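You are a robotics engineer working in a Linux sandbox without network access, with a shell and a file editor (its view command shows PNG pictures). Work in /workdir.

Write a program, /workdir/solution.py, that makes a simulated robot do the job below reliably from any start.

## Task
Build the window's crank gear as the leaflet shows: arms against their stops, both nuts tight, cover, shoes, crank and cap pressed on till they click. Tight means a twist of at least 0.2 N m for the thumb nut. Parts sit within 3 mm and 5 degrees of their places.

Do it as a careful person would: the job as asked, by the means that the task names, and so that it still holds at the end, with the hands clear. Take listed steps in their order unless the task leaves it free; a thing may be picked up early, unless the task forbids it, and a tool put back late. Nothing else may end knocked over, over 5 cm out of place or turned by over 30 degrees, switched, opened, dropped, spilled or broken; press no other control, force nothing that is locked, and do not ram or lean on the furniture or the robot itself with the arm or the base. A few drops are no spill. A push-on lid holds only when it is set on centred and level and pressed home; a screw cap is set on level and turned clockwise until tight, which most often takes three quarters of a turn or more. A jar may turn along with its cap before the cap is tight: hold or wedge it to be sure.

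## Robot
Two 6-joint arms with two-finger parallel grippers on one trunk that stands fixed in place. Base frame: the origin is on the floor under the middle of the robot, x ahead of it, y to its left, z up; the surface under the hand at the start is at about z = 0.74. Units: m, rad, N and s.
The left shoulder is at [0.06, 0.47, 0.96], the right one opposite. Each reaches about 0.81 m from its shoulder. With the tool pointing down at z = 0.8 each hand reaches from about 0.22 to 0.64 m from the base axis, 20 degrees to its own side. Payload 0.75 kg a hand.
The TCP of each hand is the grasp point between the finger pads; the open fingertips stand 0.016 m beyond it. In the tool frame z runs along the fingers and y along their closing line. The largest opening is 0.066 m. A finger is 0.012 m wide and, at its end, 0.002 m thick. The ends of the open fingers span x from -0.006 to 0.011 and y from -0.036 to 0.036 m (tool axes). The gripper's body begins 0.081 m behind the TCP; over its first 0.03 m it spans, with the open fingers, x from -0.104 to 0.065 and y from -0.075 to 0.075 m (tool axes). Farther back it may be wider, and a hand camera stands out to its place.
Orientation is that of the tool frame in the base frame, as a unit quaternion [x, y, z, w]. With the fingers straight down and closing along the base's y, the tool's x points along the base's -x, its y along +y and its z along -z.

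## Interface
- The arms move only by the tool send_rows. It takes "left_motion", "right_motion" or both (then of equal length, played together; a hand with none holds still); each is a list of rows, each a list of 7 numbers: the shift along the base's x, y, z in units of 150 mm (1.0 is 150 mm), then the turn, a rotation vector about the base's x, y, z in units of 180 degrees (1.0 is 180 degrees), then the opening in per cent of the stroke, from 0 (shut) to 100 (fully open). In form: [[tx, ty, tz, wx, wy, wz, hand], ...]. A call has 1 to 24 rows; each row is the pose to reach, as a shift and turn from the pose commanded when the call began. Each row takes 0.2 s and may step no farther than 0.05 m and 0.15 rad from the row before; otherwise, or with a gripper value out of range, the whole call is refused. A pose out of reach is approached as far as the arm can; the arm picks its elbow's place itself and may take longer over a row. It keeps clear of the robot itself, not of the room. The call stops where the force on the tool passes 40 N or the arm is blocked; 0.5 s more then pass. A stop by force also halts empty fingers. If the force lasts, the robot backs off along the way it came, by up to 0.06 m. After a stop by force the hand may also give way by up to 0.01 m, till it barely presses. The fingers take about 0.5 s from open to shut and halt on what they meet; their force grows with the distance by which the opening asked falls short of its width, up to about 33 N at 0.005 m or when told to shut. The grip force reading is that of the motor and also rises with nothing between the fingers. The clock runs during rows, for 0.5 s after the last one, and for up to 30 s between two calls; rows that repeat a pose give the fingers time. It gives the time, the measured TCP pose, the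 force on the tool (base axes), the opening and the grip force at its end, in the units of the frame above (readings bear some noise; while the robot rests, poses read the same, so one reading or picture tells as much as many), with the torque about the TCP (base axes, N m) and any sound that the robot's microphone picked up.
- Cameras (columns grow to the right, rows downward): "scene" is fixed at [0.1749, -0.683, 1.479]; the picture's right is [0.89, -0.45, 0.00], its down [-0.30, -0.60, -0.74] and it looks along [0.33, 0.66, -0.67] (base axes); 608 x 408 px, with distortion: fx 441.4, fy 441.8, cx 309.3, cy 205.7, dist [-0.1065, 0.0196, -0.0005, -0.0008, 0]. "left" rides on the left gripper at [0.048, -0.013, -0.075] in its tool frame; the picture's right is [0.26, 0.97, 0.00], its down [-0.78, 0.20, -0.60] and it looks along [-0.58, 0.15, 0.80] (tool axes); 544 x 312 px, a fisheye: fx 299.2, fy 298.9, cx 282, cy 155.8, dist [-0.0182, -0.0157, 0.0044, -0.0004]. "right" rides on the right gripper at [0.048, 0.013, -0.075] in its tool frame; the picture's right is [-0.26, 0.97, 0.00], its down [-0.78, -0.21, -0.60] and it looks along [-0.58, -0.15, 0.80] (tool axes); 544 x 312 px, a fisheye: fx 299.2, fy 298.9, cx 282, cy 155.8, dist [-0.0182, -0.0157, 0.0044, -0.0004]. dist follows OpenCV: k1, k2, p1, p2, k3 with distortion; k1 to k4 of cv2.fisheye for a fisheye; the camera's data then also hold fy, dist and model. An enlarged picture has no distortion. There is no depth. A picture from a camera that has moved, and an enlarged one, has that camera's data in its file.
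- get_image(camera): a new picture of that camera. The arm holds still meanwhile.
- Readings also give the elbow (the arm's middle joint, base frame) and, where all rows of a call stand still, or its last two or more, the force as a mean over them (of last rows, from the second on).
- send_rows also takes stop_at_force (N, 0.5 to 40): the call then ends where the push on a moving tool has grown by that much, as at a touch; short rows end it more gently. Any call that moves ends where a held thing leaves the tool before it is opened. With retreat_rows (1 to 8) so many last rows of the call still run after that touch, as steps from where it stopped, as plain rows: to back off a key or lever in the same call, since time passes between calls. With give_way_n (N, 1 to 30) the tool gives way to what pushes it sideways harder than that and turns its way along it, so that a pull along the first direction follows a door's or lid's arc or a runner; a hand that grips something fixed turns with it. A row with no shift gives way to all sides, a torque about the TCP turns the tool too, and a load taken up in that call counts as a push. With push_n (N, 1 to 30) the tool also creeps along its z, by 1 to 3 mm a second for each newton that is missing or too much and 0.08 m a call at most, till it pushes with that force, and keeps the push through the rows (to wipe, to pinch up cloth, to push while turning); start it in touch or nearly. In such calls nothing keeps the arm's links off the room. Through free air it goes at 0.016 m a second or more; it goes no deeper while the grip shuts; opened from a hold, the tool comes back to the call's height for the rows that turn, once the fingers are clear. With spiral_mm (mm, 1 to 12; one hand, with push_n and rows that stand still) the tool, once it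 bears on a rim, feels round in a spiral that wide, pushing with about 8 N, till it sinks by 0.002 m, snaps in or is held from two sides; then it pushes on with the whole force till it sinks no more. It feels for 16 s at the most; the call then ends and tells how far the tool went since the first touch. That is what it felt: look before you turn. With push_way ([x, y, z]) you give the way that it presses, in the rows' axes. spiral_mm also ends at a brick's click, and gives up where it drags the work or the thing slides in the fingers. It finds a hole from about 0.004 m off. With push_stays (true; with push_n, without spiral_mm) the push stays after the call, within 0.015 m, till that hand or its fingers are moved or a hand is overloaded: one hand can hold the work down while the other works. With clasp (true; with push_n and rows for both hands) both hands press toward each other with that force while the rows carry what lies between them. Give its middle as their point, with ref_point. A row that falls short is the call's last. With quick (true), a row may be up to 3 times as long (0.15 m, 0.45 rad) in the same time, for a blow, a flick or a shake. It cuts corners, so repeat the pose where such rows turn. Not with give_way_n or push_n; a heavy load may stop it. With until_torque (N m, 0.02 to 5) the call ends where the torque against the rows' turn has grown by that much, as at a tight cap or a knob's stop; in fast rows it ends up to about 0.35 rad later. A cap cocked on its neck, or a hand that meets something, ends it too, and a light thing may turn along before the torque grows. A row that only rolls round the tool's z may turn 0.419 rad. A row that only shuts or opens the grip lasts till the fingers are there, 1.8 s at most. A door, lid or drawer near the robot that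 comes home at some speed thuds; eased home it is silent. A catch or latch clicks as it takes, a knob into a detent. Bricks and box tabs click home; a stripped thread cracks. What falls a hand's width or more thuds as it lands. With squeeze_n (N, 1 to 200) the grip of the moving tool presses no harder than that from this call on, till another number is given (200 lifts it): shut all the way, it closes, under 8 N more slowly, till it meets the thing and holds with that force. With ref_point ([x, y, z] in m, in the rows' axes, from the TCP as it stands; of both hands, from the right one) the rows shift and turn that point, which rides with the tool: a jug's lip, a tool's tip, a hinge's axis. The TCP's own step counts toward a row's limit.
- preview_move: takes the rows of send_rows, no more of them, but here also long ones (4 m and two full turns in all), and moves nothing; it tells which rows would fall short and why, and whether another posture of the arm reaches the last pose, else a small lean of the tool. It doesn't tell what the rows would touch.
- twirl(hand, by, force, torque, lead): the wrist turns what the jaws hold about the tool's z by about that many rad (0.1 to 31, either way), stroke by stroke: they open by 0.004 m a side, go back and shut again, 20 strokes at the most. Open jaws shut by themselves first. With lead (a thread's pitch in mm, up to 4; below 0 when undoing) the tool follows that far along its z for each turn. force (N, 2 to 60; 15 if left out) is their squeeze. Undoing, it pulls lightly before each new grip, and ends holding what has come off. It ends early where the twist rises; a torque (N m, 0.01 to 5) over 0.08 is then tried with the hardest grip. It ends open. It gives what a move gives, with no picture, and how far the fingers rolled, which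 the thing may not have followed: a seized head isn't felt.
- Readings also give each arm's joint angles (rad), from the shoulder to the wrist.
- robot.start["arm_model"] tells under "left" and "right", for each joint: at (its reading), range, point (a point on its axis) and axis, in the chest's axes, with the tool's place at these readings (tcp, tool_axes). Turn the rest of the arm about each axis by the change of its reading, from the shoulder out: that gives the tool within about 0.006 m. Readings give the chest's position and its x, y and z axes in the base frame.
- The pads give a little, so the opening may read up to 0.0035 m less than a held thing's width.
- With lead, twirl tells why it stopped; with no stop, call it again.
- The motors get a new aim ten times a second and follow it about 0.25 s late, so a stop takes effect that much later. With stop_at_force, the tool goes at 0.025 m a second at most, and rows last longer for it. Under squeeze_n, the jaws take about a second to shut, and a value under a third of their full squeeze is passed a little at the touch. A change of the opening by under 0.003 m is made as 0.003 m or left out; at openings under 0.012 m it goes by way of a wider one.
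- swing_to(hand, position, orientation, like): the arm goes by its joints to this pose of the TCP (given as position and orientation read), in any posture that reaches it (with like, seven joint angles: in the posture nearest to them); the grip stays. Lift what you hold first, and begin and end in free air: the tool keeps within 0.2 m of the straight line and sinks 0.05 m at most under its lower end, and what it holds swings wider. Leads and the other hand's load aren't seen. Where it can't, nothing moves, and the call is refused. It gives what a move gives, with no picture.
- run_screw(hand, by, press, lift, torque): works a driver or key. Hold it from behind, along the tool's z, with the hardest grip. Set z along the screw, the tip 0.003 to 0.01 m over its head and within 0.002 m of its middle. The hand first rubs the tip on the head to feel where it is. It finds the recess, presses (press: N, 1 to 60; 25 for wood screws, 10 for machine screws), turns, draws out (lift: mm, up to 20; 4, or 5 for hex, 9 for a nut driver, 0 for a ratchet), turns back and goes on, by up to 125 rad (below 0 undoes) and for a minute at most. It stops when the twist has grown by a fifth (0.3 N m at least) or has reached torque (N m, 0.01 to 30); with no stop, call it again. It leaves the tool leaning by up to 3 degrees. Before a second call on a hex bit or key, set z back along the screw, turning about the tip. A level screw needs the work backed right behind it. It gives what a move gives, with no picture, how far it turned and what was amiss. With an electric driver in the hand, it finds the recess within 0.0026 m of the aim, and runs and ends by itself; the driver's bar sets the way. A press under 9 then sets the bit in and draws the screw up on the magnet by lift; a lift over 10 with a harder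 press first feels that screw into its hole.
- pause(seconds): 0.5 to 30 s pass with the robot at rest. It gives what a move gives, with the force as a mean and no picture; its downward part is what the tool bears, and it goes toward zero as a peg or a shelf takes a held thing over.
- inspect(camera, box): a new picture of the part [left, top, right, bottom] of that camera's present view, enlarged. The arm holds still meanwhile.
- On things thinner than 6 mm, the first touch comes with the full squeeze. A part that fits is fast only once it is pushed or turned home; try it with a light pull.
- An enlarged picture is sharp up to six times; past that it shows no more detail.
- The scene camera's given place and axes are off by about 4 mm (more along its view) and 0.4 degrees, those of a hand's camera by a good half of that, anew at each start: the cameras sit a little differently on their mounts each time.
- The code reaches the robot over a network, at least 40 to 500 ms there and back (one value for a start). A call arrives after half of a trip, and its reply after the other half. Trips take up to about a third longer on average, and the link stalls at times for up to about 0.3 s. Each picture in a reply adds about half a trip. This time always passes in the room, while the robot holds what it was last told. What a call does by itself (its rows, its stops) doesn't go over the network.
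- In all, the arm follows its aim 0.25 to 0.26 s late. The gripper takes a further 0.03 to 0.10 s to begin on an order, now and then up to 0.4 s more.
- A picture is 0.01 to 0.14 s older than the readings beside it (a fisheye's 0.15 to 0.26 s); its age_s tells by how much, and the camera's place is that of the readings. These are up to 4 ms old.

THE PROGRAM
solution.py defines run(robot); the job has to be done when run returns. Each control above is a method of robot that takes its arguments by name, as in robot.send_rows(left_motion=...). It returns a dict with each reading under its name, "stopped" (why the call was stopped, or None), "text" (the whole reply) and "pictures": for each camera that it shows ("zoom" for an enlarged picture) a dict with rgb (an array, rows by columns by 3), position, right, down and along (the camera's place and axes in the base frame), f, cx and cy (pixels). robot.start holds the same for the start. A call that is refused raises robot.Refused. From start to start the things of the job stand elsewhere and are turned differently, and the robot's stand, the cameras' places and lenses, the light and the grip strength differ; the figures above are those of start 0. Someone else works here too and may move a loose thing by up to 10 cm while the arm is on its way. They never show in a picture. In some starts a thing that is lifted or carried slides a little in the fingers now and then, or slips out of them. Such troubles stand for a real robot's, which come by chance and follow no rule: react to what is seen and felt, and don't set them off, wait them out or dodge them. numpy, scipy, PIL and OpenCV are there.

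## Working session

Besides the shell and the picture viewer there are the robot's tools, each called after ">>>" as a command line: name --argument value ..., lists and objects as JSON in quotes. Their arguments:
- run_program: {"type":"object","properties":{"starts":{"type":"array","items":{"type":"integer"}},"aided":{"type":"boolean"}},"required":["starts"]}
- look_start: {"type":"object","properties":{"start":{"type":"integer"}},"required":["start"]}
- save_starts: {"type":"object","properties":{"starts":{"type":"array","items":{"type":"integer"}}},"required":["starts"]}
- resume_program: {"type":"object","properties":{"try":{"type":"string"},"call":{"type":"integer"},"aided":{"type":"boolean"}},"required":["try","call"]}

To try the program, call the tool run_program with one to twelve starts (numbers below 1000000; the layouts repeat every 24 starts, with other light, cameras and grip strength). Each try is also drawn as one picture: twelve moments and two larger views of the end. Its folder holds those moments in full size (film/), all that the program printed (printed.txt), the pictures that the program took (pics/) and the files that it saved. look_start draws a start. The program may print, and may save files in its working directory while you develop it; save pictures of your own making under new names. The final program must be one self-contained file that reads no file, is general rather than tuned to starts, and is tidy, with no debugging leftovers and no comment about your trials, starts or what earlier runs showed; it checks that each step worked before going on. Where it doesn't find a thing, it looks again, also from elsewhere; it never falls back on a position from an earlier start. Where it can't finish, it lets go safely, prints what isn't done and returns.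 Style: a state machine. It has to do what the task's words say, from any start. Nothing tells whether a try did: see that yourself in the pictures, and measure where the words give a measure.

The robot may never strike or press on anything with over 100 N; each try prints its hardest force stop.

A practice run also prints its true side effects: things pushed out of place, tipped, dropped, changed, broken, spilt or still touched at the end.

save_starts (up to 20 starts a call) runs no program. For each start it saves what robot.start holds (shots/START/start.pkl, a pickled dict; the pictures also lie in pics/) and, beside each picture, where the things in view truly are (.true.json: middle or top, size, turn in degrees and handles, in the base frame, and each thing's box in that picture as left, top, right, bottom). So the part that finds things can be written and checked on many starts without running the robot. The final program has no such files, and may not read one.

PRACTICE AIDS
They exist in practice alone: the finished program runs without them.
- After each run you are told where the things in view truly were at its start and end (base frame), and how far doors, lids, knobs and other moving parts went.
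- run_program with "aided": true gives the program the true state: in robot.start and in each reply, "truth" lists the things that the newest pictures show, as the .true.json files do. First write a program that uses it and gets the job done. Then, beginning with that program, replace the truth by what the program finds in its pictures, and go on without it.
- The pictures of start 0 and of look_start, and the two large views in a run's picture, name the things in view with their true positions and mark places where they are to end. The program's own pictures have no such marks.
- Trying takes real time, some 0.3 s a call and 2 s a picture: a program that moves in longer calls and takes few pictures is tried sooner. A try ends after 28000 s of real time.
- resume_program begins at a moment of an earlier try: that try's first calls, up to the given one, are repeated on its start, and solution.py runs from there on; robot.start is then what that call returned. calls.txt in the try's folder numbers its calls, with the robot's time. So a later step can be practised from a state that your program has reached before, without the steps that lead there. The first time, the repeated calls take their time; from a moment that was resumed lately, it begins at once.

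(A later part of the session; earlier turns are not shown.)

```bash
cd /workdir && cat src/a_head.py src/b_solids.py src/c_shapes.py
```

```text
"""Builds the window crank gear of the leaflet with two arms."""
import functools
import itertools

import cv2
import numpy as np
from scipy.linalg import block_diag
from scipy.spatial import ConvexHull
from scipy.spatial.transform import Rotation

MM = 1e-3
TABLE = 0.74
MAT = 0.7 * MM                          # so much of a thing's foot is hidden in the mat
UP = np.array([0.0, 0.0, 1.0])


# ---------------------------------------------------------------- frames

def rot_x(a):
    c, s = np.cos(a), np.sin(a)
    return np.array([[1, 0, 0], [0, c, -s], [0, s, c]])


def rot_y(a):
    c, s = np.cos(a), np.sin(a)
    return np.array([[c, 0, s], [0, 1, 0], [-s, 0, c]])


def rot_z(a):
    c, s = np.cos(a), np.sin(a)
    return np.array([[c, -s, 0], [s, c, 0], [0, 0, 1]])


def rot(vector):
    return cv2.Rodrigues(np.asarray(vector, float))[0]


def rotvec(matrix):
    return Rotation.from_matrix(matrix).as_rotvec()


def frame(place=(0, 0, 0), axes=None):
    T = np.eye(4)
    T[:3, 3] = place
    if axes is not None:
        T[:3, :3] = axes
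    return T


def inverse(T):
    return frame(-T[:3, :3].T @ T[:3, 3], T[:3, :3].T)


def carry(T, points):
    return np.asarray(points, float) @ T[:3, :3].T + T[:3, 3]


def nudged(T, twist):
    """T shifted by twist[:3] and turned about its own origin by twist[3:], in its parent's axes."""
    return frame(T[:3, 3] + twist[:3], rot(twist[3:]) @ T[:3, :3])


def gap(A, B):
    """The twist that takes B to A."""
    return np.r_[A[:3, 3] - B[:3, 3], rotvec(A[:3, :3] @ B[:3, :3].T)]


def raised(T, height):
    return frame(T[:3, 3] + UP * height, T[:3, :3])


def yaw_of(T):
    return np.arctan2(T[1, 0], T[0, 0])


def wrap(angle, period=2 * np.pi):
    return (angle + period / 2) % period - period / 2


def norm(v):
    return np.linalg.norm(v, axis=-1)


def unit(v):
    return v / (norm(v)[..., None] + 1e-12)


# ---------------------------------------------------------------- solids

SPACING = 1.37 * MM


def spread(length, least=1):
    count = max(least, int(length / SPACING + 0.5))
    return (np.arange(count) + 0.5) / count


def circle_edge(x, y, z, radius):
    a = 2 * np.pi * spread(2 * np.pi * radius, 16)
    c, s, zero = np.cos(a), np.sin(a), 0 * a
    return np.c_[x + radius * c, y + radius * s, z + zero], np.c_[-s, c, zero]


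def line_edge(a, b):
    a, b = np.asarray(a, float), np.asarray(b, float)
    t = spread(norm(b - a))[:, None]
    return a + t * (b - a), unit(b - a) + 0 * t


def corner_angles(outline):
    d = unit(np.roll(outline, -1, 0) - outline)
    return np.arccos(np.clip((d * np.roll(d, 1, 0)).sum(1), -1, 1))


class Profile:
    """Signed distance to a flat outline with round holes, kept as a grid."""

    def __init__(self, outline, holes=()):
        self.outline, self.holes, self.grid = outline, holes, None

    def draw(self):
        self.low = self.outline.min(0) - 6 * MM
        span = self.outline.max(0) + 6 * MM - self.low
        self.cell = max(0.1 * MM, np.sqrt(span.prod() / 3e5))
        mask = np.zeros((span / self.cell).astype(int)[::-1] + 1, np.uint8)
        cv2.fillPoly(mask, [np.round((self.outline - self.low) / self.cell * 16).astype(np.int32)], 1, shift=4)
        for x, y, r in self.holes:
            centre = np.round((np.array([x, y]) - self.low) / self.cell * 16).astype(int)
            cv2.circle(mask, tuple(map(int, centre)), int(r / self.cell * 16), 0, -1, shift=4)
        outside, inside = (cv2.distanceTransform(m, cv2.DIST_L2, 5) for m in (1 - mask, mask))
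        self.grid = (outside - np.maximum(inside - 1, 0)) * self.cell

    def distance(self, u, v):
        if self.grid is None:
            self.draw()
        i, j = (v - self.low[1]) / self.cell, (u - self.low[0]) / self.cell
        ci, cj = np.clip(i, 0, self.grid.shape[0] - 1), np.clip(j, 0, self.grid.shape[1] - 1)
        return self.grid[(ci + 0.5).astype(int), (cj + 0.5).astype(int)] + np.hypot(i - ci, j - cj) * self.cell


class Prism:
    """An anticlockwise outline (mm) with round holes, drawn out along z and chamfered at the top."""

    def __init__(self, outline, z0, z1, holes=(), chamfer=0):
        self.outline, self.chamfer = np.array(outline, float) * MM, chamfer * MM
        self.z0, self.z1, self.holes = z0 * MM, z1 * MM, np.array(holes, float).reshape(-1, 3) * MM
        self.low, self.high = np.r_[self.outline.min(0), self.z0], np.r_[self.outline.max(0), self.z1]
        self.profile = Profile(self.outline, self.holes)
        edges = []
        for a, b, bend in zip(self.outline, np.roll(self.outline, -1, 0), corner_angles(self.outline)):
            edges += [line_edge([*a, z], [*b, z]) for z in (self.z0, self.z1 - self.chamfer)]
            if chamfer:
                along = self.chamfer * unit(b - a)
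                inward = np.array([-along[1], along[0]])
                edges.append(line_edge([*(a + inward + along), self.z1], [*(b + inward - along), self.z1]))
            if bend > 1.2 and z1 - z0 > 3:
                edges.append(line_edge([*a, self.z0], [*a, self.z1 - self.chamfer]))
        edges += [circle_edge(x, y, z, r) for x, y, r in self.holes for z in (self.z0, self.z1)]
        self.creases = [np.vstack(e) for e in zip(*edges)]

    def distance(self, X):
        a = self.profile.distance(X[..., 0], X[..., 1])
        b = np.maximum(self.z0 - X[..., 2], X[..., 2] - self.z1)
        square = np.minimum(np.maximum(a, b), 0) + np.hypot(np.maximum(a, 0), np.maximum(b, 0))
        return np.maximum(square, (a + X[..., 2] - self.z1 + self.chamfer) / np.sqrt(2))

    def edges(self, eye):
        return self.creases


class Lathe:
    """A section of (radius, z) corners (mm), turned about an upright axis."""

    def __init__(self, section, x=0, y=0):
        self.section, self.centre = np.array(section, float) * MM, np.array([x, y, 0]) * MM
        r, z = self.section.T
        self.low = self.centre + [-r.max(), -r.max(), z.min()]
        self.high = self.centre + [r.max(), r.max(), z.max()]
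        self.profile = Profile(np.c_[np.where(r > 0, r, -r.max()), z])
        edges = [circle_edge(*self.centre[:2], b, a)
                 for a, b, bend in zip(r, z, corner_angles(self.section)) if a > 0 and bend > 0.6]
        self.creases = [np.vstack(e) for e in zip(*edges)]

    def distance(self, X):
        return self.profile.distance(np.hypot(X[..., 0] - self.centre[0], X[..., 1] - self.centre[1]), X[..., 2])

    def edges(self, eye):
        """Creases, and the lines along which the walls turn away from the eye."""
        edges, eye = [self.creases], eye - self.centre
        away, bearing = np.hypot(*eye[:2]), np.arctan2(eye[1], eye[0])
        for (r0, z0), (r1, z1) in zip(self.section[:-1], self.section[1:]):
            if z1 - z0 > 0.9 * MM:
                cosine = (r0 + (r1 - r0) / (z1 - z0) * (eye[2] - z0)) / (away + 1e-9)
                for side in (1, -1) if abs(cosine) < 0.95 else ():
                    a = bearing + side * np.arccos(cosine)
                    out = np.array([np.cos(a), np.sin(a), 0])
                    edges.append(line_edge(self.centre + r0 * out + z0 * UP, self.centre + r1 * out + z1 * UP))
        return [np.vstack(e) for e in zip(*edges)]


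class Hull:
    """A convex body that hides things but is not itself looked for."""

    def __init__(self, corners):
        corners = np.array(corners, float)
        self.planes, self.low, self.high = ConvexHull(corners).equations, corners.min(0), corners.max(0)

    def distance(self, X):
        return (X @ self.planes[:, :3].T + self.planes[:, 3]).max(-1)


class Wire:
    """Straight edges (mm) that hide nothing."""

    def __init__(self, lines):
        lines = np.array(lines, float) * MM
        self.low, self.high = lines.min((0, 1)), lines.max((0, 1))
        self.creases = [np.vstack(e) for e in zip(*(line_edge(a, b) for a, b in lines))]

    def distance(self, X):
        return np.ones(X.shape[:-1])

    def edges(self, eye):
        return self.creases


class Shape:
    def __init__(self, *solids):
        self.solids = solids
        self.low, self.high = np.min([s.low for s in solids], 0), np.max([s.high for s in solids], 0)
        self.middle = (self.low + self.high) / 2
        self.radius = norm(self.high - self.middle)

    def distance(self, X):
        return np.min([s.distance(X) for s in self.solids], 0)

    def cloud(self):
        """Points that fill the shape."""
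        ticks = [a + (b - a) * spread((b - a) * 0.8, 2) for a, b in zip(self.low, self.high)]
        grid = np.stack(np.meshgrid(*ticks), -1).reshape(-1, 3)
        return grid[self.distance(grid) < 0]

    def edges(self, eye):
        return [np.vstack(e) for e in zip(*(s.edges(eye) for s in self.solids))]

    def hides(self, X, eye):
        """Which of the points X this shape hides from the eye, all in its own frame."""
        way = eye - X
        way[np.abs(way) < 1e-9] = 1e-9
        hidden = np.zeros(len(X), bool)
        for solid in self.solids:
            a, b = (solid.low - X) / way, (solid.high - X) / way
            near, far = np.maximum(np.minimum(a, b).max(1), 0), np.minimum(np.maximum(a, b).min(1), 1)
            hit = np.flatnonzero((far >= near) & ~hidden)
            if len(hit):
                t = near[hit, None] + (far - near)[hit, None] * np.linspace(0, 1, 20) ** 1.5
                hidden[hit] = solid.distance(X[hit, None] + t[..., None] * way[hit, None]).min(1) < -0.12 * MM
        return hidden


def box(x0, x1, y0, y1):
    return [(x0, y0), (x1, y0), (x1, y1), (x0, y1)]


def chamfered(*corners):
    """A section from corners (radius, z) and (radius, z, chamfer)."""
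    section, points = [], np.array([corner[:2] for corner in corners], float)
    for corner, point, *sides in zip(corners, points, np.roll(points, 1, 0), np.roll(points, -1, 0)):
        section += [point + corner[2] * unit(side - point) for side in sides] if corner[2:] else [point]
    return section


def rod(radius, z0, z1, *chamfer):
    return chamfered((0, z0), (radius, z0), (radius, z1, *chamfer), (0, z1))


def tooth(angle, flank):
    """The outline of a gear tooth whose flank is given as (radius, half width) corners."""
    corners = [(r, -w, 0) for r, w in flank] + [(r, w, 0) for r, w in flank[::-1]]
    return [tuple(c[:2]) for c in np.array(corners) @ rot_z(np.radians(angle)).T]


def arc(radius, first, last, count):
    return [(radius * np.cos(a), radius * np.sin(a)) for a in np.radians(np.linspace(first, last, count))]


def thinned(points, most):
    return points[np.linspace(0, len(points) - 1, min(most, len(points))).astype(int)]


# ---------------------------------------------------------------- the kit (mm, each thing's foot at z = 0)

PIVOT, POST, BORE, STOP = (24.4, 14), (66, -24), (-20.8, -22.7), (122, 2.2)
ARM_PIN = 110.1
PLATE_TOP = 22


def jig_shape():
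    solids = [Prism(box(-150, 150, -49.1, 50.7), 0, 12),
              Prism(box(-81.8, 81.8, -42, 43.8), 12, PLATE_TOP, [(*BORE, 8.7)])]
    for s in (1, -1):
        solids += [Lathe(rod(3.95, PLATE_TOP, 45.5, 0.8), s * PIVOT[0], PIVOT[1]),
                   Lathe(rod(7.95, PLATE_TOP, 41.2), s * POST[0], POST[1]),
                   Lathe(rod(3.9, 41.2, 58, 0.8), s * POST[0], POST[1]),
                   Prism(box(*sorted([s * 118.1, s * 147.9]), -5.9, 35.7), 12, 23.5),
                   Lathe(rod(2.9, 23.5, 32.9, 0.6), s * STOP[0], STOP[1]),
                   Lathe(rod(4.05, 12, 12.8), s * 125.1, -29.5)]
    return Shape(*solids)


def arm_shape():
    teeth = [tooth(185.65 + 22.5 * k, [(20.2, 2.25), (24, 1.75), (26.3, 0.78)]) for k in range(-5, 5)]
    edge = [(17, -10.2), (114.5, -7), (118, -5.5), (119.5, -2)]
    return Shape(Prism(sum(teeth, []) + arc(20.3, 290, 420, 14), 0, 8, [(0, 0, 8)]),
                 Prism(edge + [(x, -y) for x, y in edge[::-1]], 0, 4.1),
                 Prism(box(18.3, 85.1, -4, 4), 4.1, 9.2, (), 1.1), Lathe(rod(2.8, 4.1, 13.3, 0.6), ARM_PIN, 0))


def spindle_shape():
    teeth = [tooth(45 * k, [(8.3, 1.55), (12, 1.9), (14.5, 0.7)]) for k in range(8)]
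    return Shape(Lathe([(0, 0), (3, 0), (4, 1), (4, 11.3), (0, 11.3)]), Prism(sum(teeth, []), 11.3, 19),
                 Lathe(rod(4.95, 19, 72, 1)))


def plate_shape():
    holes = [(s * x, y, 4.5) for x, y in (PIVOT, POST) for s in (1, -1)] + [(*BORE, 8.25)]
    return Shape(Prism(box(-84.1, 84.1, -41.1, 23.1), 0, 4.8, holes), Prism(box(2.5, 39.4, -21.5, -15.3), 4.8, 16.7))


def crank_shape():
    return Shape(Lathe(rod(12.1, 0, 14.2)), Lathe(rod(4, 14.2, 21, 0.7)),
                 Prism([(9, -7), (66.7, -5.1), (66.7, 5.1), (9, 7)], 0.4, 7.6),
                 Lathe([(0, 7.6), (3.85, 7.6), (4.15, 11.3), (8.5, 23.6), (7.8, 26.8), (5.7, 29.5), (0, 30.5)], 60.3, 0))


def on_side(way):
    """The crank lying on its hub's rim and its knob."""
    return frame([0, 0, 11.6 * MM], rot_y(np.radians(5.3)) @ rot_x(way * np.radians(85.5)))


def turned(*corners):
    return Shape(Lathe(chamfered(*corners)))


class Kind:
    """A sort of part. It looks the same again after a turn by its period (0: after any turn)."""

    def __init__(self, name, shape, colour, count=1, period=0.0, rests=()):
        self.name, self.shape, self.colour, self.count, self.period = name, shape, np.array(colour), count, period
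        self.rests = [frame(), *rests]


WHOLE = 2 * np.pi
JIG = Kind("jig", jig_shape(), (150, 130, 110), period=WHOLE)
BEARING = Kind("bearing", turned((4.4, 0), (8, 0, 0.5), (8, 12, 0.45), (4.4, 12, 0.9)), (85, 50, 24))
BUSHING = Kind("bushing", turned((4.45, 0), (10.8, 0), (10.8, 2), (7.5, 2), (7.5, 17.5, 0.4), (4.45, 17.5)),
               (135, 132, 118), 2)
LEVER = Kind("toothed arm", arm_shape(), (135, 135, 135), 2, WHOLE)
RING = Kind("spacer ring", turned((8.1, 0), (13, 0, 0.45), (13, 8, 0.45), (8.1, 8, 0.4)), (45, 45, 45), 2)
SPINDLE = Kind("spindle", spindle_shape(), (62, 64, 58), period=WHOLE / 8)
PLATE = Kind("top plate", plate_shape(), (145, 146, 146), period=WHOLE)
NUT = Kind("thumb nut", turned((4.5, 0), (8, 0), (8, 4.2), (12.45, 4.2), (12.45, 14), (4.5, 14)), (140, 108, 32), 2)
COLLAR = Kind("collar", turned((5.4, 0), (7.75, 0, 0.9), (7.75, 5.3), (11.85, 5.3), (11.85, 13.9), (5.4, 13.9)),
              (135, 54, 45))
SHOE = Kind("shoe", turned((0, 0), (9, 0), (9, 13, 1), (0, 13)), (59, 97, 143), 2)
COVER = Kind("cover", Shape(Prism(box(-83.9, 83.9, -40.9, 18.1), 0, 24, [(*BORE, 6.3)])), (180, 184, 180), period=WHOLE)
CRANK = Kind("crank", crank_shape(), (140, 143, 140), period=WHOLE, rests=[on_side(1), on_side(-1)])
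CAP = Kind("cap", turned((0, 0), (11, 0), (11, 9.9), (6.5, 11.7), (0, 12.5)), (88, 90, 98))
KINDS = [COVER, PLATE, LEVER, CRANK, SPINDLE, NUT, COLLAR, RING, CAP, BUSHING, SHOE, BEARING]


def finger_shape(opening):
    """Both fingers and their carriage in the tool's frame."""
    corners = np.array([(-1.6, -0.4, 16.5), (10.6, -0.4, 16.5), (-1.6, 2.5, 16.5), (10.6, 2.5, 16.5), (-28, 6.8, -56),
                        (33, 6.8, -56), (-25, 22, -42), (30, 22, -42), (-30, 22, -76), (33, 22, -76)]) * MM
    return Shape(*(Hull((corners + [0, opening / 2, 0]) * [1, s, 1]) for s in (1, -1)))


def finger_edges(opening):
    """The edges of the fingers' inner faces that the hand's camera sees against the table."""
    y = 496.5 * opening - 0.1
    return Shape(Wire([[(x0, s * (y + y0), z0), (x1, s * (y + y1), z1)] for s in (1, -1) for x0, y0, z0, x1, y1, z1
                       in [(-1.63, 0.15, 14.5, -15.93, 4.18, -25), (-0.1, 0, 16, 4.5, 0, 16)]]))


@functools.cache
def hand_points(opening):
    """Points on the fingers and on the body of the hand, in the tool's frame."""
    points = []
    for z in (16.5, 14, 11, 7, 2, -4, -11, -19, -28, -38, -48, -58):
        back, front, thick = (np.interp(z, [-56, -42, 2.5, 16.5], sizes)
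                              for sizes in ([-28, -23, -6.3, -1.4], [33, 28, 11.5, 10.3], [22, 22, 3.4, 2.3]))
        for x, y, side in itertools.product(np.linspace(back, front, 3 + int((front - back) / 8)), (0, thick), (1, -1)):
            points.append((x, side * (opening / 2 / MM + y), z))
    for low, high in [((-22, -78, -100), (22, 78, -76)), ((37, -24, -102), (65, 24, -75)), ((-132, -26, -150), (-68, 26, -92))]:
        grid = np.stack(np.meshgrid(*(np.linspace(a, b, 2 + int((b - a) / 11)) for a, b in zip(low, high))), -1)
        points += [p for p in grid.reshape(-1, 3) if p[2] == high[2] or p[0] in (low[0], high[0])]
    return np.array(points) * MM


HAND_CORNERS = hand_points(0.066)[ConvexHull(hand_points(0.066)).vertices]
FINGER_POINTS = int((hand_points(0)[:, 2] > -0.06).sum())
```

```bash
cd /workdir && cat src/d_camera.py src/e_fit.py src/f_arm.py
```

```text
# ---------------------------------------------------------------- pictures

class View:
    """One picture with its lens; pose is the camera's frame (right, down, along) in the base frame."""

    def __init__(self, picture):
        self.rgb = np.ascontiguousarray(picture["rgb"])
        u, _, v = np.linalg.svd(np.array([picture[k] for k in ("right", "down", "along")], float).T)
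        self.pose = frame(picture["position"], u @ v)
        self.focal = np.array([picture["f"], picture.get("fy", picture["f"])])
        self.centre = np.array([picture["cx"], picture["cy"]])
        self.model, self.dist = picture.get("model"), picture.get("dist")
        self.size = np.array(self.rgb.shape[1::-1])
        self.tones = cv2.GaussianBlur(self.rgb.astype(np.float32), (0, 0), 0.6)
        self.gain = 8 / np.sqrt(cv2.GaussianBlur(self.tones.mean(2), (0, 0), 4) + 12)
        self.blockers = []

    def pixels(self, X):
        """Pixels of points given in the camera's frame."""
        k = self.dist
        if self.model == "fisheye":
            r = np.hypot(X[..., 0], X[..., 1]) + 1e-12
            t = np.minimum(np.arctan2(r, X[..., 2]), 1.5)
            s = t * t
            flat = X[..., :2] * (t * (1 + s * (k[0] + s * (k[1] + s * (k[2] + s * k[3])))) / r)[..., None]
        else:
            flat = X[..., :2] / np.maximum(X[..., 2:], 1e-4)
            if self.model is not None:
                x, y = flat[..., 0], flat[..., 1]
                s = np.minimum(x * x + y * y, 1.5)
                gain = 1 + s * (k[0] + s * (k[1] + s * k[4]))
                flat = np.stack([x * gain + 2 * k[2] * x * y + k[3] * (s + 2 * x * x),
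                                 y * gain + 2 * k[3] * x * y + k[2] * (s + 2 * y * y)], -1)
        return flat * self.focal + self.centre

    def project(self, X):
        return self.pixels(carry(inverse(self.pose), X))

    def scale_at(self, point):
        """Pixels per metre at a point."""
        return self.focal[0] / norm(point - self.pose[:3, 3])

    def shows(self, pixels, border=3):
        return ((pixels > border) & (pixels < self.size - 1 - border)).all(-1)

    def hidden(self, X, bodies):
        """Which base-frame points lie behind one of the (shape, pose) bodies or the hand's own fingers."""
        hidden, eye = np.zeros(len(X), bool), self.pose[:3, 3]
        way = unit(X - eye)
        for shape, pose in [*bodies, *((s, self.pose @ T) for s, T in self.blockers)]:
            middle = carry(pose, shape.middle) - eye
            near = np.flatnonzero((norm(np.cross(way, middle)) < shape.radius) & ~hidden)
            if len(near):
                back = inverse(pose)
                hidden[near] = shape.hides(carry(back, X[near]), carry(back, eye))
        return hidden

    def outline(self, shape, pose, others=(), most=500):
        """The shape's visible edge points and their tangents, in its own frame."""
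        P, T = shape.edges(carry(inverse(pose), self.pose[:3, 3]))
        X = carry(pose, P)
        if X[:, 2].min() < TABLE + 0.006:
            X[:, 2] = np.maximum(X[:, 2], X[:, 2].min() + MAT)
        P = carry(inverse(pose), X)
        keep = np.flatnonzero(self.shows(self.project(X)))
        keep = keep[~self.hidden(X[keep], [(shape, pose), *others])]
        if len(keep) > most:
            keep = keep[np.linspace(0, len(keep) - 1, most).astype(int)]
        return P[keep], T[keep]

    def trace(self, seen, P, T):
        """Pixels and picture normals of edge points; seen is the shape's frame in the camera's."""
        pixels = self.pixels(carry(seen, P))
        along = unit(self.pixels(carry(seen, P + 1e-4 * T)) - pixels)
        return pixels, np.stack([along[..., 1], -along[..., 0]], -1)

    def steps(self, pixels, normals, reach):
        """Colour steps along each normal: their offsets (px) and strengths, the four strongest."""
        s = np.arange(-reach - 1.5, reach + 1.6, 0.5)
        along = np.c_[-normals[:, 1], normals[:, 0]]
        strip = sum(sample(self.tones, (pixels + k * along)[:, None] + s[:, None] * normals[:, None])
                    for k in (-1, 0, 1)) / 3
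        slope = norm(strip[:, 2:] - strip[:, :-2]) * sample(self.gain, pixels[:, None]) / np.sqrt(3)
        a, b, c = slope[:, :-2], slope[:, 1:-1], slope[:, 2:]
        strength = np.where((b > a) & (b >= c), b, 0)
        offset = s[2:-2] + 0.25 * (a - c) / np.minimum(a - 2 * b + c, -1e-6)
        best = np.argsort(-strength * np.exp(-0.5 * (s[2:-2] / reach) ** 2), 1)[:, :4]
        return np.take_along_axis(offset, best, 1), np.take_along_axis(strength, best, 1)


def sample(image, pixels):
    pixels = np.asarray(pixels, np.float32)
    return cv2.remap(image, pixels[..., 0], pixels[..., 1], cv2.INTER_LINEAR, borderMode=cv2.BORDER_REPLICATE)


def match_steps(offsets, strengths, moved, width):
    """For edge points that have moved along their normals: what is left to go, and a weight."""
    rest = offsets - moved[:, None]
    faith = strengths ** 2 / (strengths ** 2 + 3.5 ** 2)
    fit = faith * np.exp(-0.5 * np.minimum(rest / width, 9) ** 2)
    best = np.argmax(fit * (strengths + 1e-3) ** 0.5, 1)[:, None]
    return np.take_along_axis(rest, best, 1)[:, 0], np.take_along_axis(fit, best, 1)[:, 0]


class Fit:
    """Where a shape was seen: pose, twist from the guess, its covariance, and the share of edges found."""

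    def __init__(self, pose, twist, doubt, score, count):
        self.pose, self.twist, self.doubt, self.score, self.count = pose, twist[:6], doubt[:6, :6], score, count
        self.swell = twist[6]  # dev


def spreads(*sigmas):
    return np.diag(np.square(sigmas))


def refine(views, shape, guess, doubt, others=(), pivot=None, widths=(4, 2.5, 1.6, 1.1, 1), twist=np.zeros(6)):
    """Moves the shape, by a twist about the pivot with this covariance, until its edges lie on the pictures'.

    The shape may also swell a little, so that its apparent size says little about its distance."""
    pivot = frame(carry(guess, shape.middle) if pivot is None else pivot)
    firmness, twist = np.linalg.inv(block_diag(doubt, (0.3 * MM / shape.radius) ** 2)), np.r_[twist, 0]
    for width in widths:
        moved = nudged(pivot, twist[:6])
        pose, found = moved @ inverse(pivot) @ guess, []
        for view in views:
            P, T = view.outline(shape, pose, others)
            if len(P) > 8:
                P = P + twist[6] * (P - shape.middle)
                X = carry(pose, P)
                pixels, normals = view.trace(inverse(view.pose) @ pose, P, T)
                G = (((view.project(X + 1e-5 * np.eye(3)[:, None]) - pixels) * normals).sum(-1) / 1e-5).T
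                slopes = np.c_[G, np.cross(X - moved[:3, 3], G), (G * (X - carry(pose, shape.middle))).sum(1)]
                found.append((slopes, *view.steps(pixels, normals, 2.5 * width)))
        if not found:
            return Fit(guess, np.zeros(7), doubt, 0, 0)
        A, offsets, strengths = (np.vstack(f) for f in zip(*found))
        step, trust = np.zeros(7), min(1, 80 * len(found) / len(A)) / (0.6 * width) ** 2
        for _ in range(4):
            rest, weight = match_steps(offsets, strengths, A @ step, width)
            H = A.T @ (A * weight[:, None]) * trust + firmness
            step += np.linalg.solve(H, A.T @ (rest * weight) * trust - firmness @ (twist + step))
        twist = twist + step
    return Fit(nudged(pivot, twist[:6]) @ inverse(pivot) @ guess, twist, np.linalg.inv(H), weight.mean(), len(A))


def grain_of(image, blur):
    """Which way the edges of a picture run: doubled angles as vectors, at most 1 long."""
    soft = cv2.GaussianBlur(image, (0, 0), blur)
    gx, gy = cv2.Sobel(soft, -1, 1, 0) / 8, cv2.Sobel(soft, -1, 0, 1) / 8
    a, b, c = (gx * gx).mean(2), (gx * gy).mean(2), (gy * gy).mean(2)
    faint = (cv2.GaussianBlur(soft.mean(2), (0, 0), 4) + 12) * 0.08 / blur ** 1.5
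    return np.dstack([a - c, 2 * b]) / (a + c + faint)[..., None]


def doubled(normals):
    return np.stack([normals[..., 0] ** 2 - normals[..., 1] ** 2, 2 * normals[..., 0] * normals[..., 1]], -1)


def hunt(view, shape, guess, doubt, others, pivot):
    """The twists about the pivot, out to three times the doubt, at which the shape's edges lie best on the picture's."""
    P, T = view.outline(shape, guess, others, 120)
    if len(P) < 12:
        return []
    X, root = carry(guess, P) - pivot, np.linalg.cholesky(doubt)
    pixels, normals = view.trace(inverse(view.pose) @ guess, P, T)
    moves = np.array([(view.project(pivot + X + 1e-3 * (t[:3] + np.cross(t[3:], X))) - pixels).ravel() for t in root.T])
    ways, sizes, _ = np.linalg.svd(moves * 1e3 / np.sqrt(len(P)), full_matrices=False)
    cell = 2.5
    while np.prod(2 * (3 * sizes / cell).astype(int) + 1) > 25000:
        cell *= 1.1
    ticks = [np.arange(-int(3 * s / cell), int(3 * s / cell) + 1) * cell / s for s in np.maximum(sizes, 1e-6)]
    grid = np.stack(np.meshgrid(*ticks), -1).reshape(-1, 6)
    grid = grid[norm(grid) < 3.3]
    twists = grid @ (root @ ways).T
    pixels = view.project(pivot + twists[:, None, :3] + X @ Rotation.from_rotvec(-twists[:, 3:]).as_matrix())
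    grain = sample(grain_of(view.tones, 0.5 * cell), pixels)
    score = ((grain * doubled(normals)).sum(-1) * view.shows(pixels)).mean(1) - 0.003 * norm(grid) ** 2
    best = []
    while len(best) < 4 and score.max() > 0:
        best.append(np.argmax(score))
        score[norm((grid - grid[best[-1]]) * sizes) < 2.1 * cell] = 0
    return [(twists[i], cell) for i in best]


def locate(views, shape, guess, doubt, others=(), pivot=None):
    """The best fit of the shape to the views within the doubt about its guessed pose."""
    pivot = carry(guess, shape.middle) if pivot is None else pivot
    fits = [refine(views, shape, guess, doubt, others, pivot, [*(w for w in (9, 6, 4, 2.5) if w < 1.5 * cell), 1.6, 1.1, 1], twist)
            for twist, cell in hunt(views[-1], shape, guess, doubt, others, pivot) or [(np.zeros(6), 3)]]
    return max(fits, key=lambda f: f.score - 0.002 * f.twist @ np.linalg.solve(doubt, f.twist))


def peaks(score, size):
    """Flat indices of the local maxima, best first."""
    score = score.astype(np.float32)
    tops = np.flatnonzero(score >= cv2.dilate(score, np.ones((size, size))))
    return tops[np.argsort(-score.ravel()[tops])]


# ---------------------------------------------------------------- the arms

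UPPER_ARM, FOREARM, HAND = np.array([0.05955, 0, 0.3]), 0.3, 0.2
LOWEST = np.array([-1.5, -1.2, 0.38, -1.9, 0.3, -2.9])
HIGHEST = np.array([1.5, 1.17, 2.55, 1.9, 2.12, 2.9])
DOWN = np.diag([-1.0, 1, -1])
STROKE = 0.066
TOE = np.array([6, 0, 15]) * MM         # where the line through the pads' contacts leaves the fingertips
SAG = np.array([0, -27, -10, 0, -6, 0]) * 1e-3          # rad by which a joint rests off its aim at full reach
SLACK = np.array([5, 13.5, 7.5, 3, 3, 3]) * 1e-3        # rad by which a moving joint trails its aim
STIFFNESS = np.array([43, 265, 227, 10, 37, 10])        # N m per rad
CRUISE = TABLE + 0.115
BODY_FRONT, BODY_TOP = 0.187, 0.94


def chain(q):
    """The tool's frame as seen from the shoulder, with the joints' axes and a point on each."""
    upper = rot_z(q[0]) @ rot_y(q[1])
    fore = upper @ rot_y(q[2])
    rolled = fore @ rot_z(q[3])
    tool = rolled @ rot_y(q[4]) @ rot_z(q[5])
    elbow = upper @ UPPER_ARM
    wrist = elbow + FOREARM * fore[:, 2]
    axes = np.array([UP, upper[:, 1], upper[:, 1], fore[:, 2], rolled[:, 1], tool[:, 2]])
    return frame(wrist + HAND * tool[:, 2], tool), axes, np.array([0 * UP, 0 * UP, elbow, wrist, wrist, wrist])


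def jacobian(q, point=None):
    tool, axes, points = chain(q)
    return np.r_[np.cross(axes, (tool[:3, 3] if point is None else point) - points).T, axes.T]


def unchain(T):
    """The joint angles for tool frames seen from the shoulder; the arm is stretched where they are too far."""
    x, y, z = np.moveaxis(T[..., :3, 3] - HAND * T[..., :3, 2], -1, 0)
    upper, crook = norm(UPPER_ARM), np.arctan2(UPPER_ARM[0], UPPER_ARM[2])
    bend = np.arccos(np.clip((x * x + y * y + z * z - upper ** 2 - FOREARM ** 2) / (2 * upper * FOREARM), -1, 1))
    waist = np.arctan2(y, x)
    pitch = np.arctan2(np.hypot(x, y), z) - np.arctan2(FOREARM * np.sin(bend), upper + FOREARM * np.cos(bend)) + bend
    M = Rotation.from_euler("ZY", np.stack([waist, pitch], -1).reshape(-1, 2)).as_matrix()
    M = np.swapaxes(M, 1, 2).reshape(T[..., :3, :3].shape) @ T[..., :3, :3]
    return np.stack([waist, pitch - bend - crook, bend + crook, np.arctan2(M[..., 1, 2], M[..., 0, 2]),
                     np.arccos(np.clip(M[..., 2, 2], -1, 1)), np.arctan2(M[..., 2, 1], -M[..., 2, 0])], -1)


def weight_on(q):
    """The arm's own weight on each joint, as a share of that at full reach."""
    tool, axes, points = chain(q)
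    arms = [(1.0, 0.6 * points[2], 2), (0.75, (points[2] + points[3]) / 2, 3), (0.85, points[3] + 0.07 * tool[:3, 2], 5)]
    torque = sum(mass * (np.cross(place - points, -UP) * axes).sum(1) * (np.arange(6) < n) for mass, place, n in arms)
    return torque / [1, 1.04, 0.4, 0.06, 0.06, 1]


def usable(q, beyond=0):
    return ((q >= LOWEST - 2.5 * beyond) & (q <= HIGHEST + beyond)).all(-1)


def heading_of(tool):
    return np.arctan2(-tool[0, 1], tool[1, 1])


def near_body(points):
    return ((points[..., 0] < BODY_FRONT) & (points[..., 2] < BODY_TOP)).any(-1)


def attitude(heading, lean):
    """Tool axes that close level and across the heading, with the fingers leaning along it."""
    return rot_z(heading) @ rot_y(-lean) @ DOWN


class Setback(Exception):
    """A step did not go as planned."""


class Arm:
    """One arm with its readings, its aim, and what the pictures have shown of its errors."""

    # joint offsets, bending under the arm's weight, the shoulder's place and the camera's place on the hand
    ERRORS = np.r_[0.015, 0.018, 0.018, 0.05, 0.04, 0.05, 0.008, 0.008, 0.008,
                   [0.006] * 3, [0.007] * 3, [0.003] * 3, [0.004] * 3]
    DRIFT = np.r_[[0.0006] * 3, [0.0016] * 3, [0] * 3, [0.0003] * 3, [0] * 9]

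    def __init__(self, robot, side):
        self.robot, self.side, self.outward = robot, side, 1 if side == "left" else -1
        self.signs = np.array([-1, 1, 1, -1, 1, -1]) if side == "left" else np.ones(6)
        start = robot.start
        self.shoulder = frame(np.round(np.add(start["chest position"], start["arm_model"][side]["point"][1]), 3))
        self.errors, self.doubt = np.zeros(len(self.ERRORS)), spreads(*self.ERRORS)
        self.aim, self.plan, self.lead, self.bias = None, None, np.zeros(6), np.zeros(6)
        self.opening, self.load, self.clicks = STROKE, np.empty((0, 3)), 0
        self.read(start)
        self.mount = inverse(self.shoulder @ chain(self.q)[0]) @ View(start["pictures"][side]).pose

    def read(self, reply):
        """Takes the joint angles from a reply, made finer by the tool's place."""
        def own(name):
            return np.array(reply[f"{self.side}_{name}"], float)

        q = np.delete(own("joint angles"), 2) * self.signs
        rest = own("position") - (self.shoulder @ chain(q)[0])[:3, 3]
        J = jacobian(q)[:3]
        self.q = q + J.T @ np.linalg.solve(J @ J.T + 0.01 * np.eye(3), rest)
        self.width, self.force, self.torque = own("gripper_width"), own("contact_force"), own("wrist_torque")
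        self.reply = reply
        self.clicks += any(line.startswith("heard") and ("snap" in line or "click" in line)
                           for line in reply.get("text", "").splitlines())

    def bends(self, q, errors):
        bends = errors[:6].copy()
        bends[[1, 2, 4]] += errors[6:9] * weight_on(q)[[1, 2, 4]]
        return bends

    def tool(self, q=None, errors=None):
        """Where the tool truly is at these joint readings."""
        q, errors = self.q if q is None else q, self.errors if errors is None else errors
        return nudged(self.shoulder, errors[9:15]) @ chain(q + self.bends(q, errors))[0]

    def eye(self, errors=None):
        """The hand camera's frame in the tool's."""
        return nudged(self.mount, (self.errors if errors is None else errors)[15:])

    def joints(self, tool):
        """The joint readings at which the tool truly has this pose (or these poses)."""
        q = unchain(inverse(nudged(self.shoulder, self.errors[9:15])) @ tool)
        return q - (self.bends(q - self.errors[:6], self.errors) if q.ndim == 1 else self.errors[:6])

    def sight(self, view, shape, pose=None, others=()):
        """Learns the arm's errors from where a known shape shows: at a pose in the room, or else on the hand."""
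        def seen(errors):
            anchor = self.tool(view.q) if pose is None else self.tool(view.q, errors)
            return gap(view.pose @ inverse(anchor @ self.eye(errors)) @ frame(pivot), frame(pivot))

        view.pose = self.tool(view.q) @ self.eye()
        pivot = view.pose[:3, 3]
        J = np.array([seen(self.errors + 1e-6 * e) for e in np.eye(len(self.errors))]).T / 1e-6
        doubt = self.doubt if pose is None else self.doubt + spreads(*self.DRIFT)
        prior = J @ doubt @ J.T + (spreads(*[4e-4] * 6) if pose is None else spreads(*[1e-5] * 6))
        fit = locate([view], shape, self.tool(view.q) if pose is None else pose, prior, others, pivot)
        if fit.score > 0.55 and fit.count > 25:
            gain = doubt @ J.T @ np.linalg.inv(prior)
            self.errors = self.errors + gain @ fit.twist
            self.doubt = doubt + gain @ (fit.doubt - prior) @ gain.T
            view.pose = self.tool(view.q) @ self.eye()
            return fit
        return None

    def picture(self, box=None):
        if box is None:
            view = View(self.robot.get_image(camera=self.side)["pictures"][self.side])
        else:
            view = View(self.robot.inspect(camera=self.side, box=box)["pictures"]["zoom"])
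        self.q = view.q = unchain(inverse(self.shoulder) @ view.pose @ inverse(self.mount))
        view.pose = self.tool() @ self.eye()
        view.blockers = [(finger_shape(self.width), inverse(self.eye()))]
        return view

    def wake(self):
        """Gives the arm an aim that is known."""
        aim = self.q + SAG * weight_on(self.q)
        tool = self.shoulder @ chain(aim)[0]
        self.aim, self.plan, self.lead, self.bias = aim, self.q, np.zeros(6), np.zeros(6)
        self.read(self.robot.swing_to(hand=self.side, position=tool[:3, 3].tolist(),
                                      orientation=Rotation.from_matrix(tool[:3, :3]).as_quat().tolist(),
                                      like=np.insert(aim * self.signs, 2, 0).tolist()))

    def send(self, aims, opening=None, **options):
        """Plays joint aims as rows. False where a stop ended them early."""
        self.opening = self.opening if opening is None else float(np.clip(opening, 0, STROKE))
        for first in range(0, len(aims), 24):
            before, batch = chain(self.aim)[0], aims[first:first + 24]
            rows = [[*(gap(chain(aim)[0], before) / np.repeat([0.15, np.pi], 3)).tolist(), 100 * self.opening / STROKE]
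                    for aim in batch]
            self.read(self.robot.send_rows(**{f"{self.side}_motion": rows}, **options))
            self.aim = np.array(batch[-1])
            if self.reply["stopped"] or "out of reach" in self.reply["text"]:
                self.wake()
                return False
        return True

    def follow(self, path, opening=None, stride=0.044, push=np.zeros(6), **options):
        """Goes through joint readings; each joint's aim leads by its sag, by its friction and by a wrench to exert."""
        aims = [self.aim, self.aim]
        for q in path:
            self.lead, self.plan = np.clip(self.lead + 10 * (q - self.plan), -SLACK, SLACK), q
            aims.append(q + SAG * weight_on(q) + self.lead + self.bias)
        if push.any():
            aims[-1] = aims[-1] + jacobian(self.plan, carry(chain(self.plan)[0], TOE)).T @ push / STIFFNESS
        if not self.send(paced(aims, stride), opening, **options):
            return False
        if np.abs(self.q - self.plan).max() > 0.25:
            self.wake()
            return False
        return True

    def grip(self, opening):
        return self.send([self.aim] * 2, opening)

    def line(self, start, goal):
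        """Joint readings along the straight way between two poses of the tool, as far as it can be gone."""
        twist = gap(goal, start)
        count = 1 + int(max(norm(twist[:3]) / 0.003, norm(twist[3:]) / 0.03))
        path = (self.joints(nudged(start, twist * k / count)) for k in range(1, count + 1))
        return list(itertools.takewhile(lambda q: usable(q, 0.05), path))

    def glide(self, goal, **options):
        return self.follow(self.line(self.tool(self.plan), goal), **options)

    def extent(self, q):
        """Points on the hand and its load."""
        return carry(self.tool(q), np.vstack([hand_points(STROKE), self.load]))

    def lowest(self, q):
        return self.extent(q)[:, 2].min()

    def travel(self, goal, opening=None, ground=None):
        """Goes straight up, over the ground's heights or over everything, and straight down to these joint readings."""
        def between(a, b):
            return np.linspace(a, b, 2 + int(np.abs(a - b).max() / 0.04))

        def way_up(q):
            return [q, *self.line(self.tool(q), raised(self.tool(q), max(0, level - self.lowest(q))))]

        def lifted(q):
            while self.lowest(q) < level - 0.002:
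                q = q - [0, 0.004, 0, 0, 0, 0]
            return q

        level, self.bias = CRUISE, np.zeros(6)
        if ground:
            level = max((ground(X) - X[:, 2]).max() + X[:, 2].min() for X in map(self.extent, between(self.plan, goal)))
        up, down = way_up(self.plan), way_up(goal)[::-1]
        if not self.follow([*up, *map(lifted, between(up[-1], down[0])), *down], opening):
            raise Setback(f"the {self.side} arm was stopped on its way")

    def park(self):
        self.travel(np.array([1.4 * self.outward, -0.3, 1.95, 0, 1.3, 0]))

    def funnel(self, goal):
        """The way down to a pose, by height, on which every joint keeps turning one way and so lands evenly."""
        end = self.joints(goal)
        rates = (self.joints(raised(goal, 0.005)) - end) / 0.005
        rates += np.array([0, 0.5, -1, 0, 0.5, 0]) * max(0, rates[2] + 1.5)
        least = np.array([0.25, 0, 0, 0.7, 0.7, 0.7])
        choices = np.where(np.abs(rates) < least, least * list(itertools.product((1, -1), repeat=6)), rates)
        rates = choices[norm((choices - rates) @ jacobian(end).T * [1, 1, 0.3, 0.03, 0.03, 0.03]).argmin()]
        return lambda height: end + rates * height

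    def land(self, goal, top=0.012):
        """Comes down the funnel to a pose, making up on the way for what the joints fall short."""
        way = self.funnel(goal)
        self.glide(self.tool(way(top + 0.004)), stride=0.012)
        for height, gain in ((0.6 * top, 0.6), (0.25 * top, 0.4), (0, 0)):
            self.follow(np.linspace(self.plan, way(height), 6)[1:], stride=0.004)
            self.bias += gain * np.clip(self.plan - self.q, -0.012, 0.012)
        return gap(self.tool(), goal)

    def ease(self, opening=None):
        """Stops pushing, wherever the arm has got to, and then sets the fingers."""
        self.plan, self.lead, self.bias = self.q, np.zeros(6), np.zeros(6)
        self.follow([self.q])
        if opening is not None:
            self.grip(opening)


def paced(aims, stride):
    """Rows along the joint aims that start and end gently and are at most a stride long."""
    corners = np.array(aims)
    dense = np.vstack([np.linspace(a, b, 2 + int(np.abs(b - a).max() / 0.1))[:-1] for a, b in zip(corners, corners[1:])]
                      + [corners[-1]])
    tools = [chain(q)[0] for q in dense]
    steps = np.array([gap(b, a) for a, b in zip(tools, tools[1:])])
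    cost = np.max([norm(steps[:, :3]) / stride, norm(steps[:, 3:]) / min(0.13, 12 * stride),
                   np.abs(np.diff(dense, axis=0)).max(1) / 0.2], 0)
    along = np.r_[0, np.cumsum(cost + 1e-9)]
    speeds = np.r_[0.5, np.ones(int(np.ceil(max(0, along[-1] - 1.3)))), 0.6, 0.2]
    marks = np.r_[np.cumsum(speeds) / speeds.sum(), 1] * along[-1]
    return np.stack([np.interp(marks, along, dense[:, j]) for j in range(6)], 1)
```

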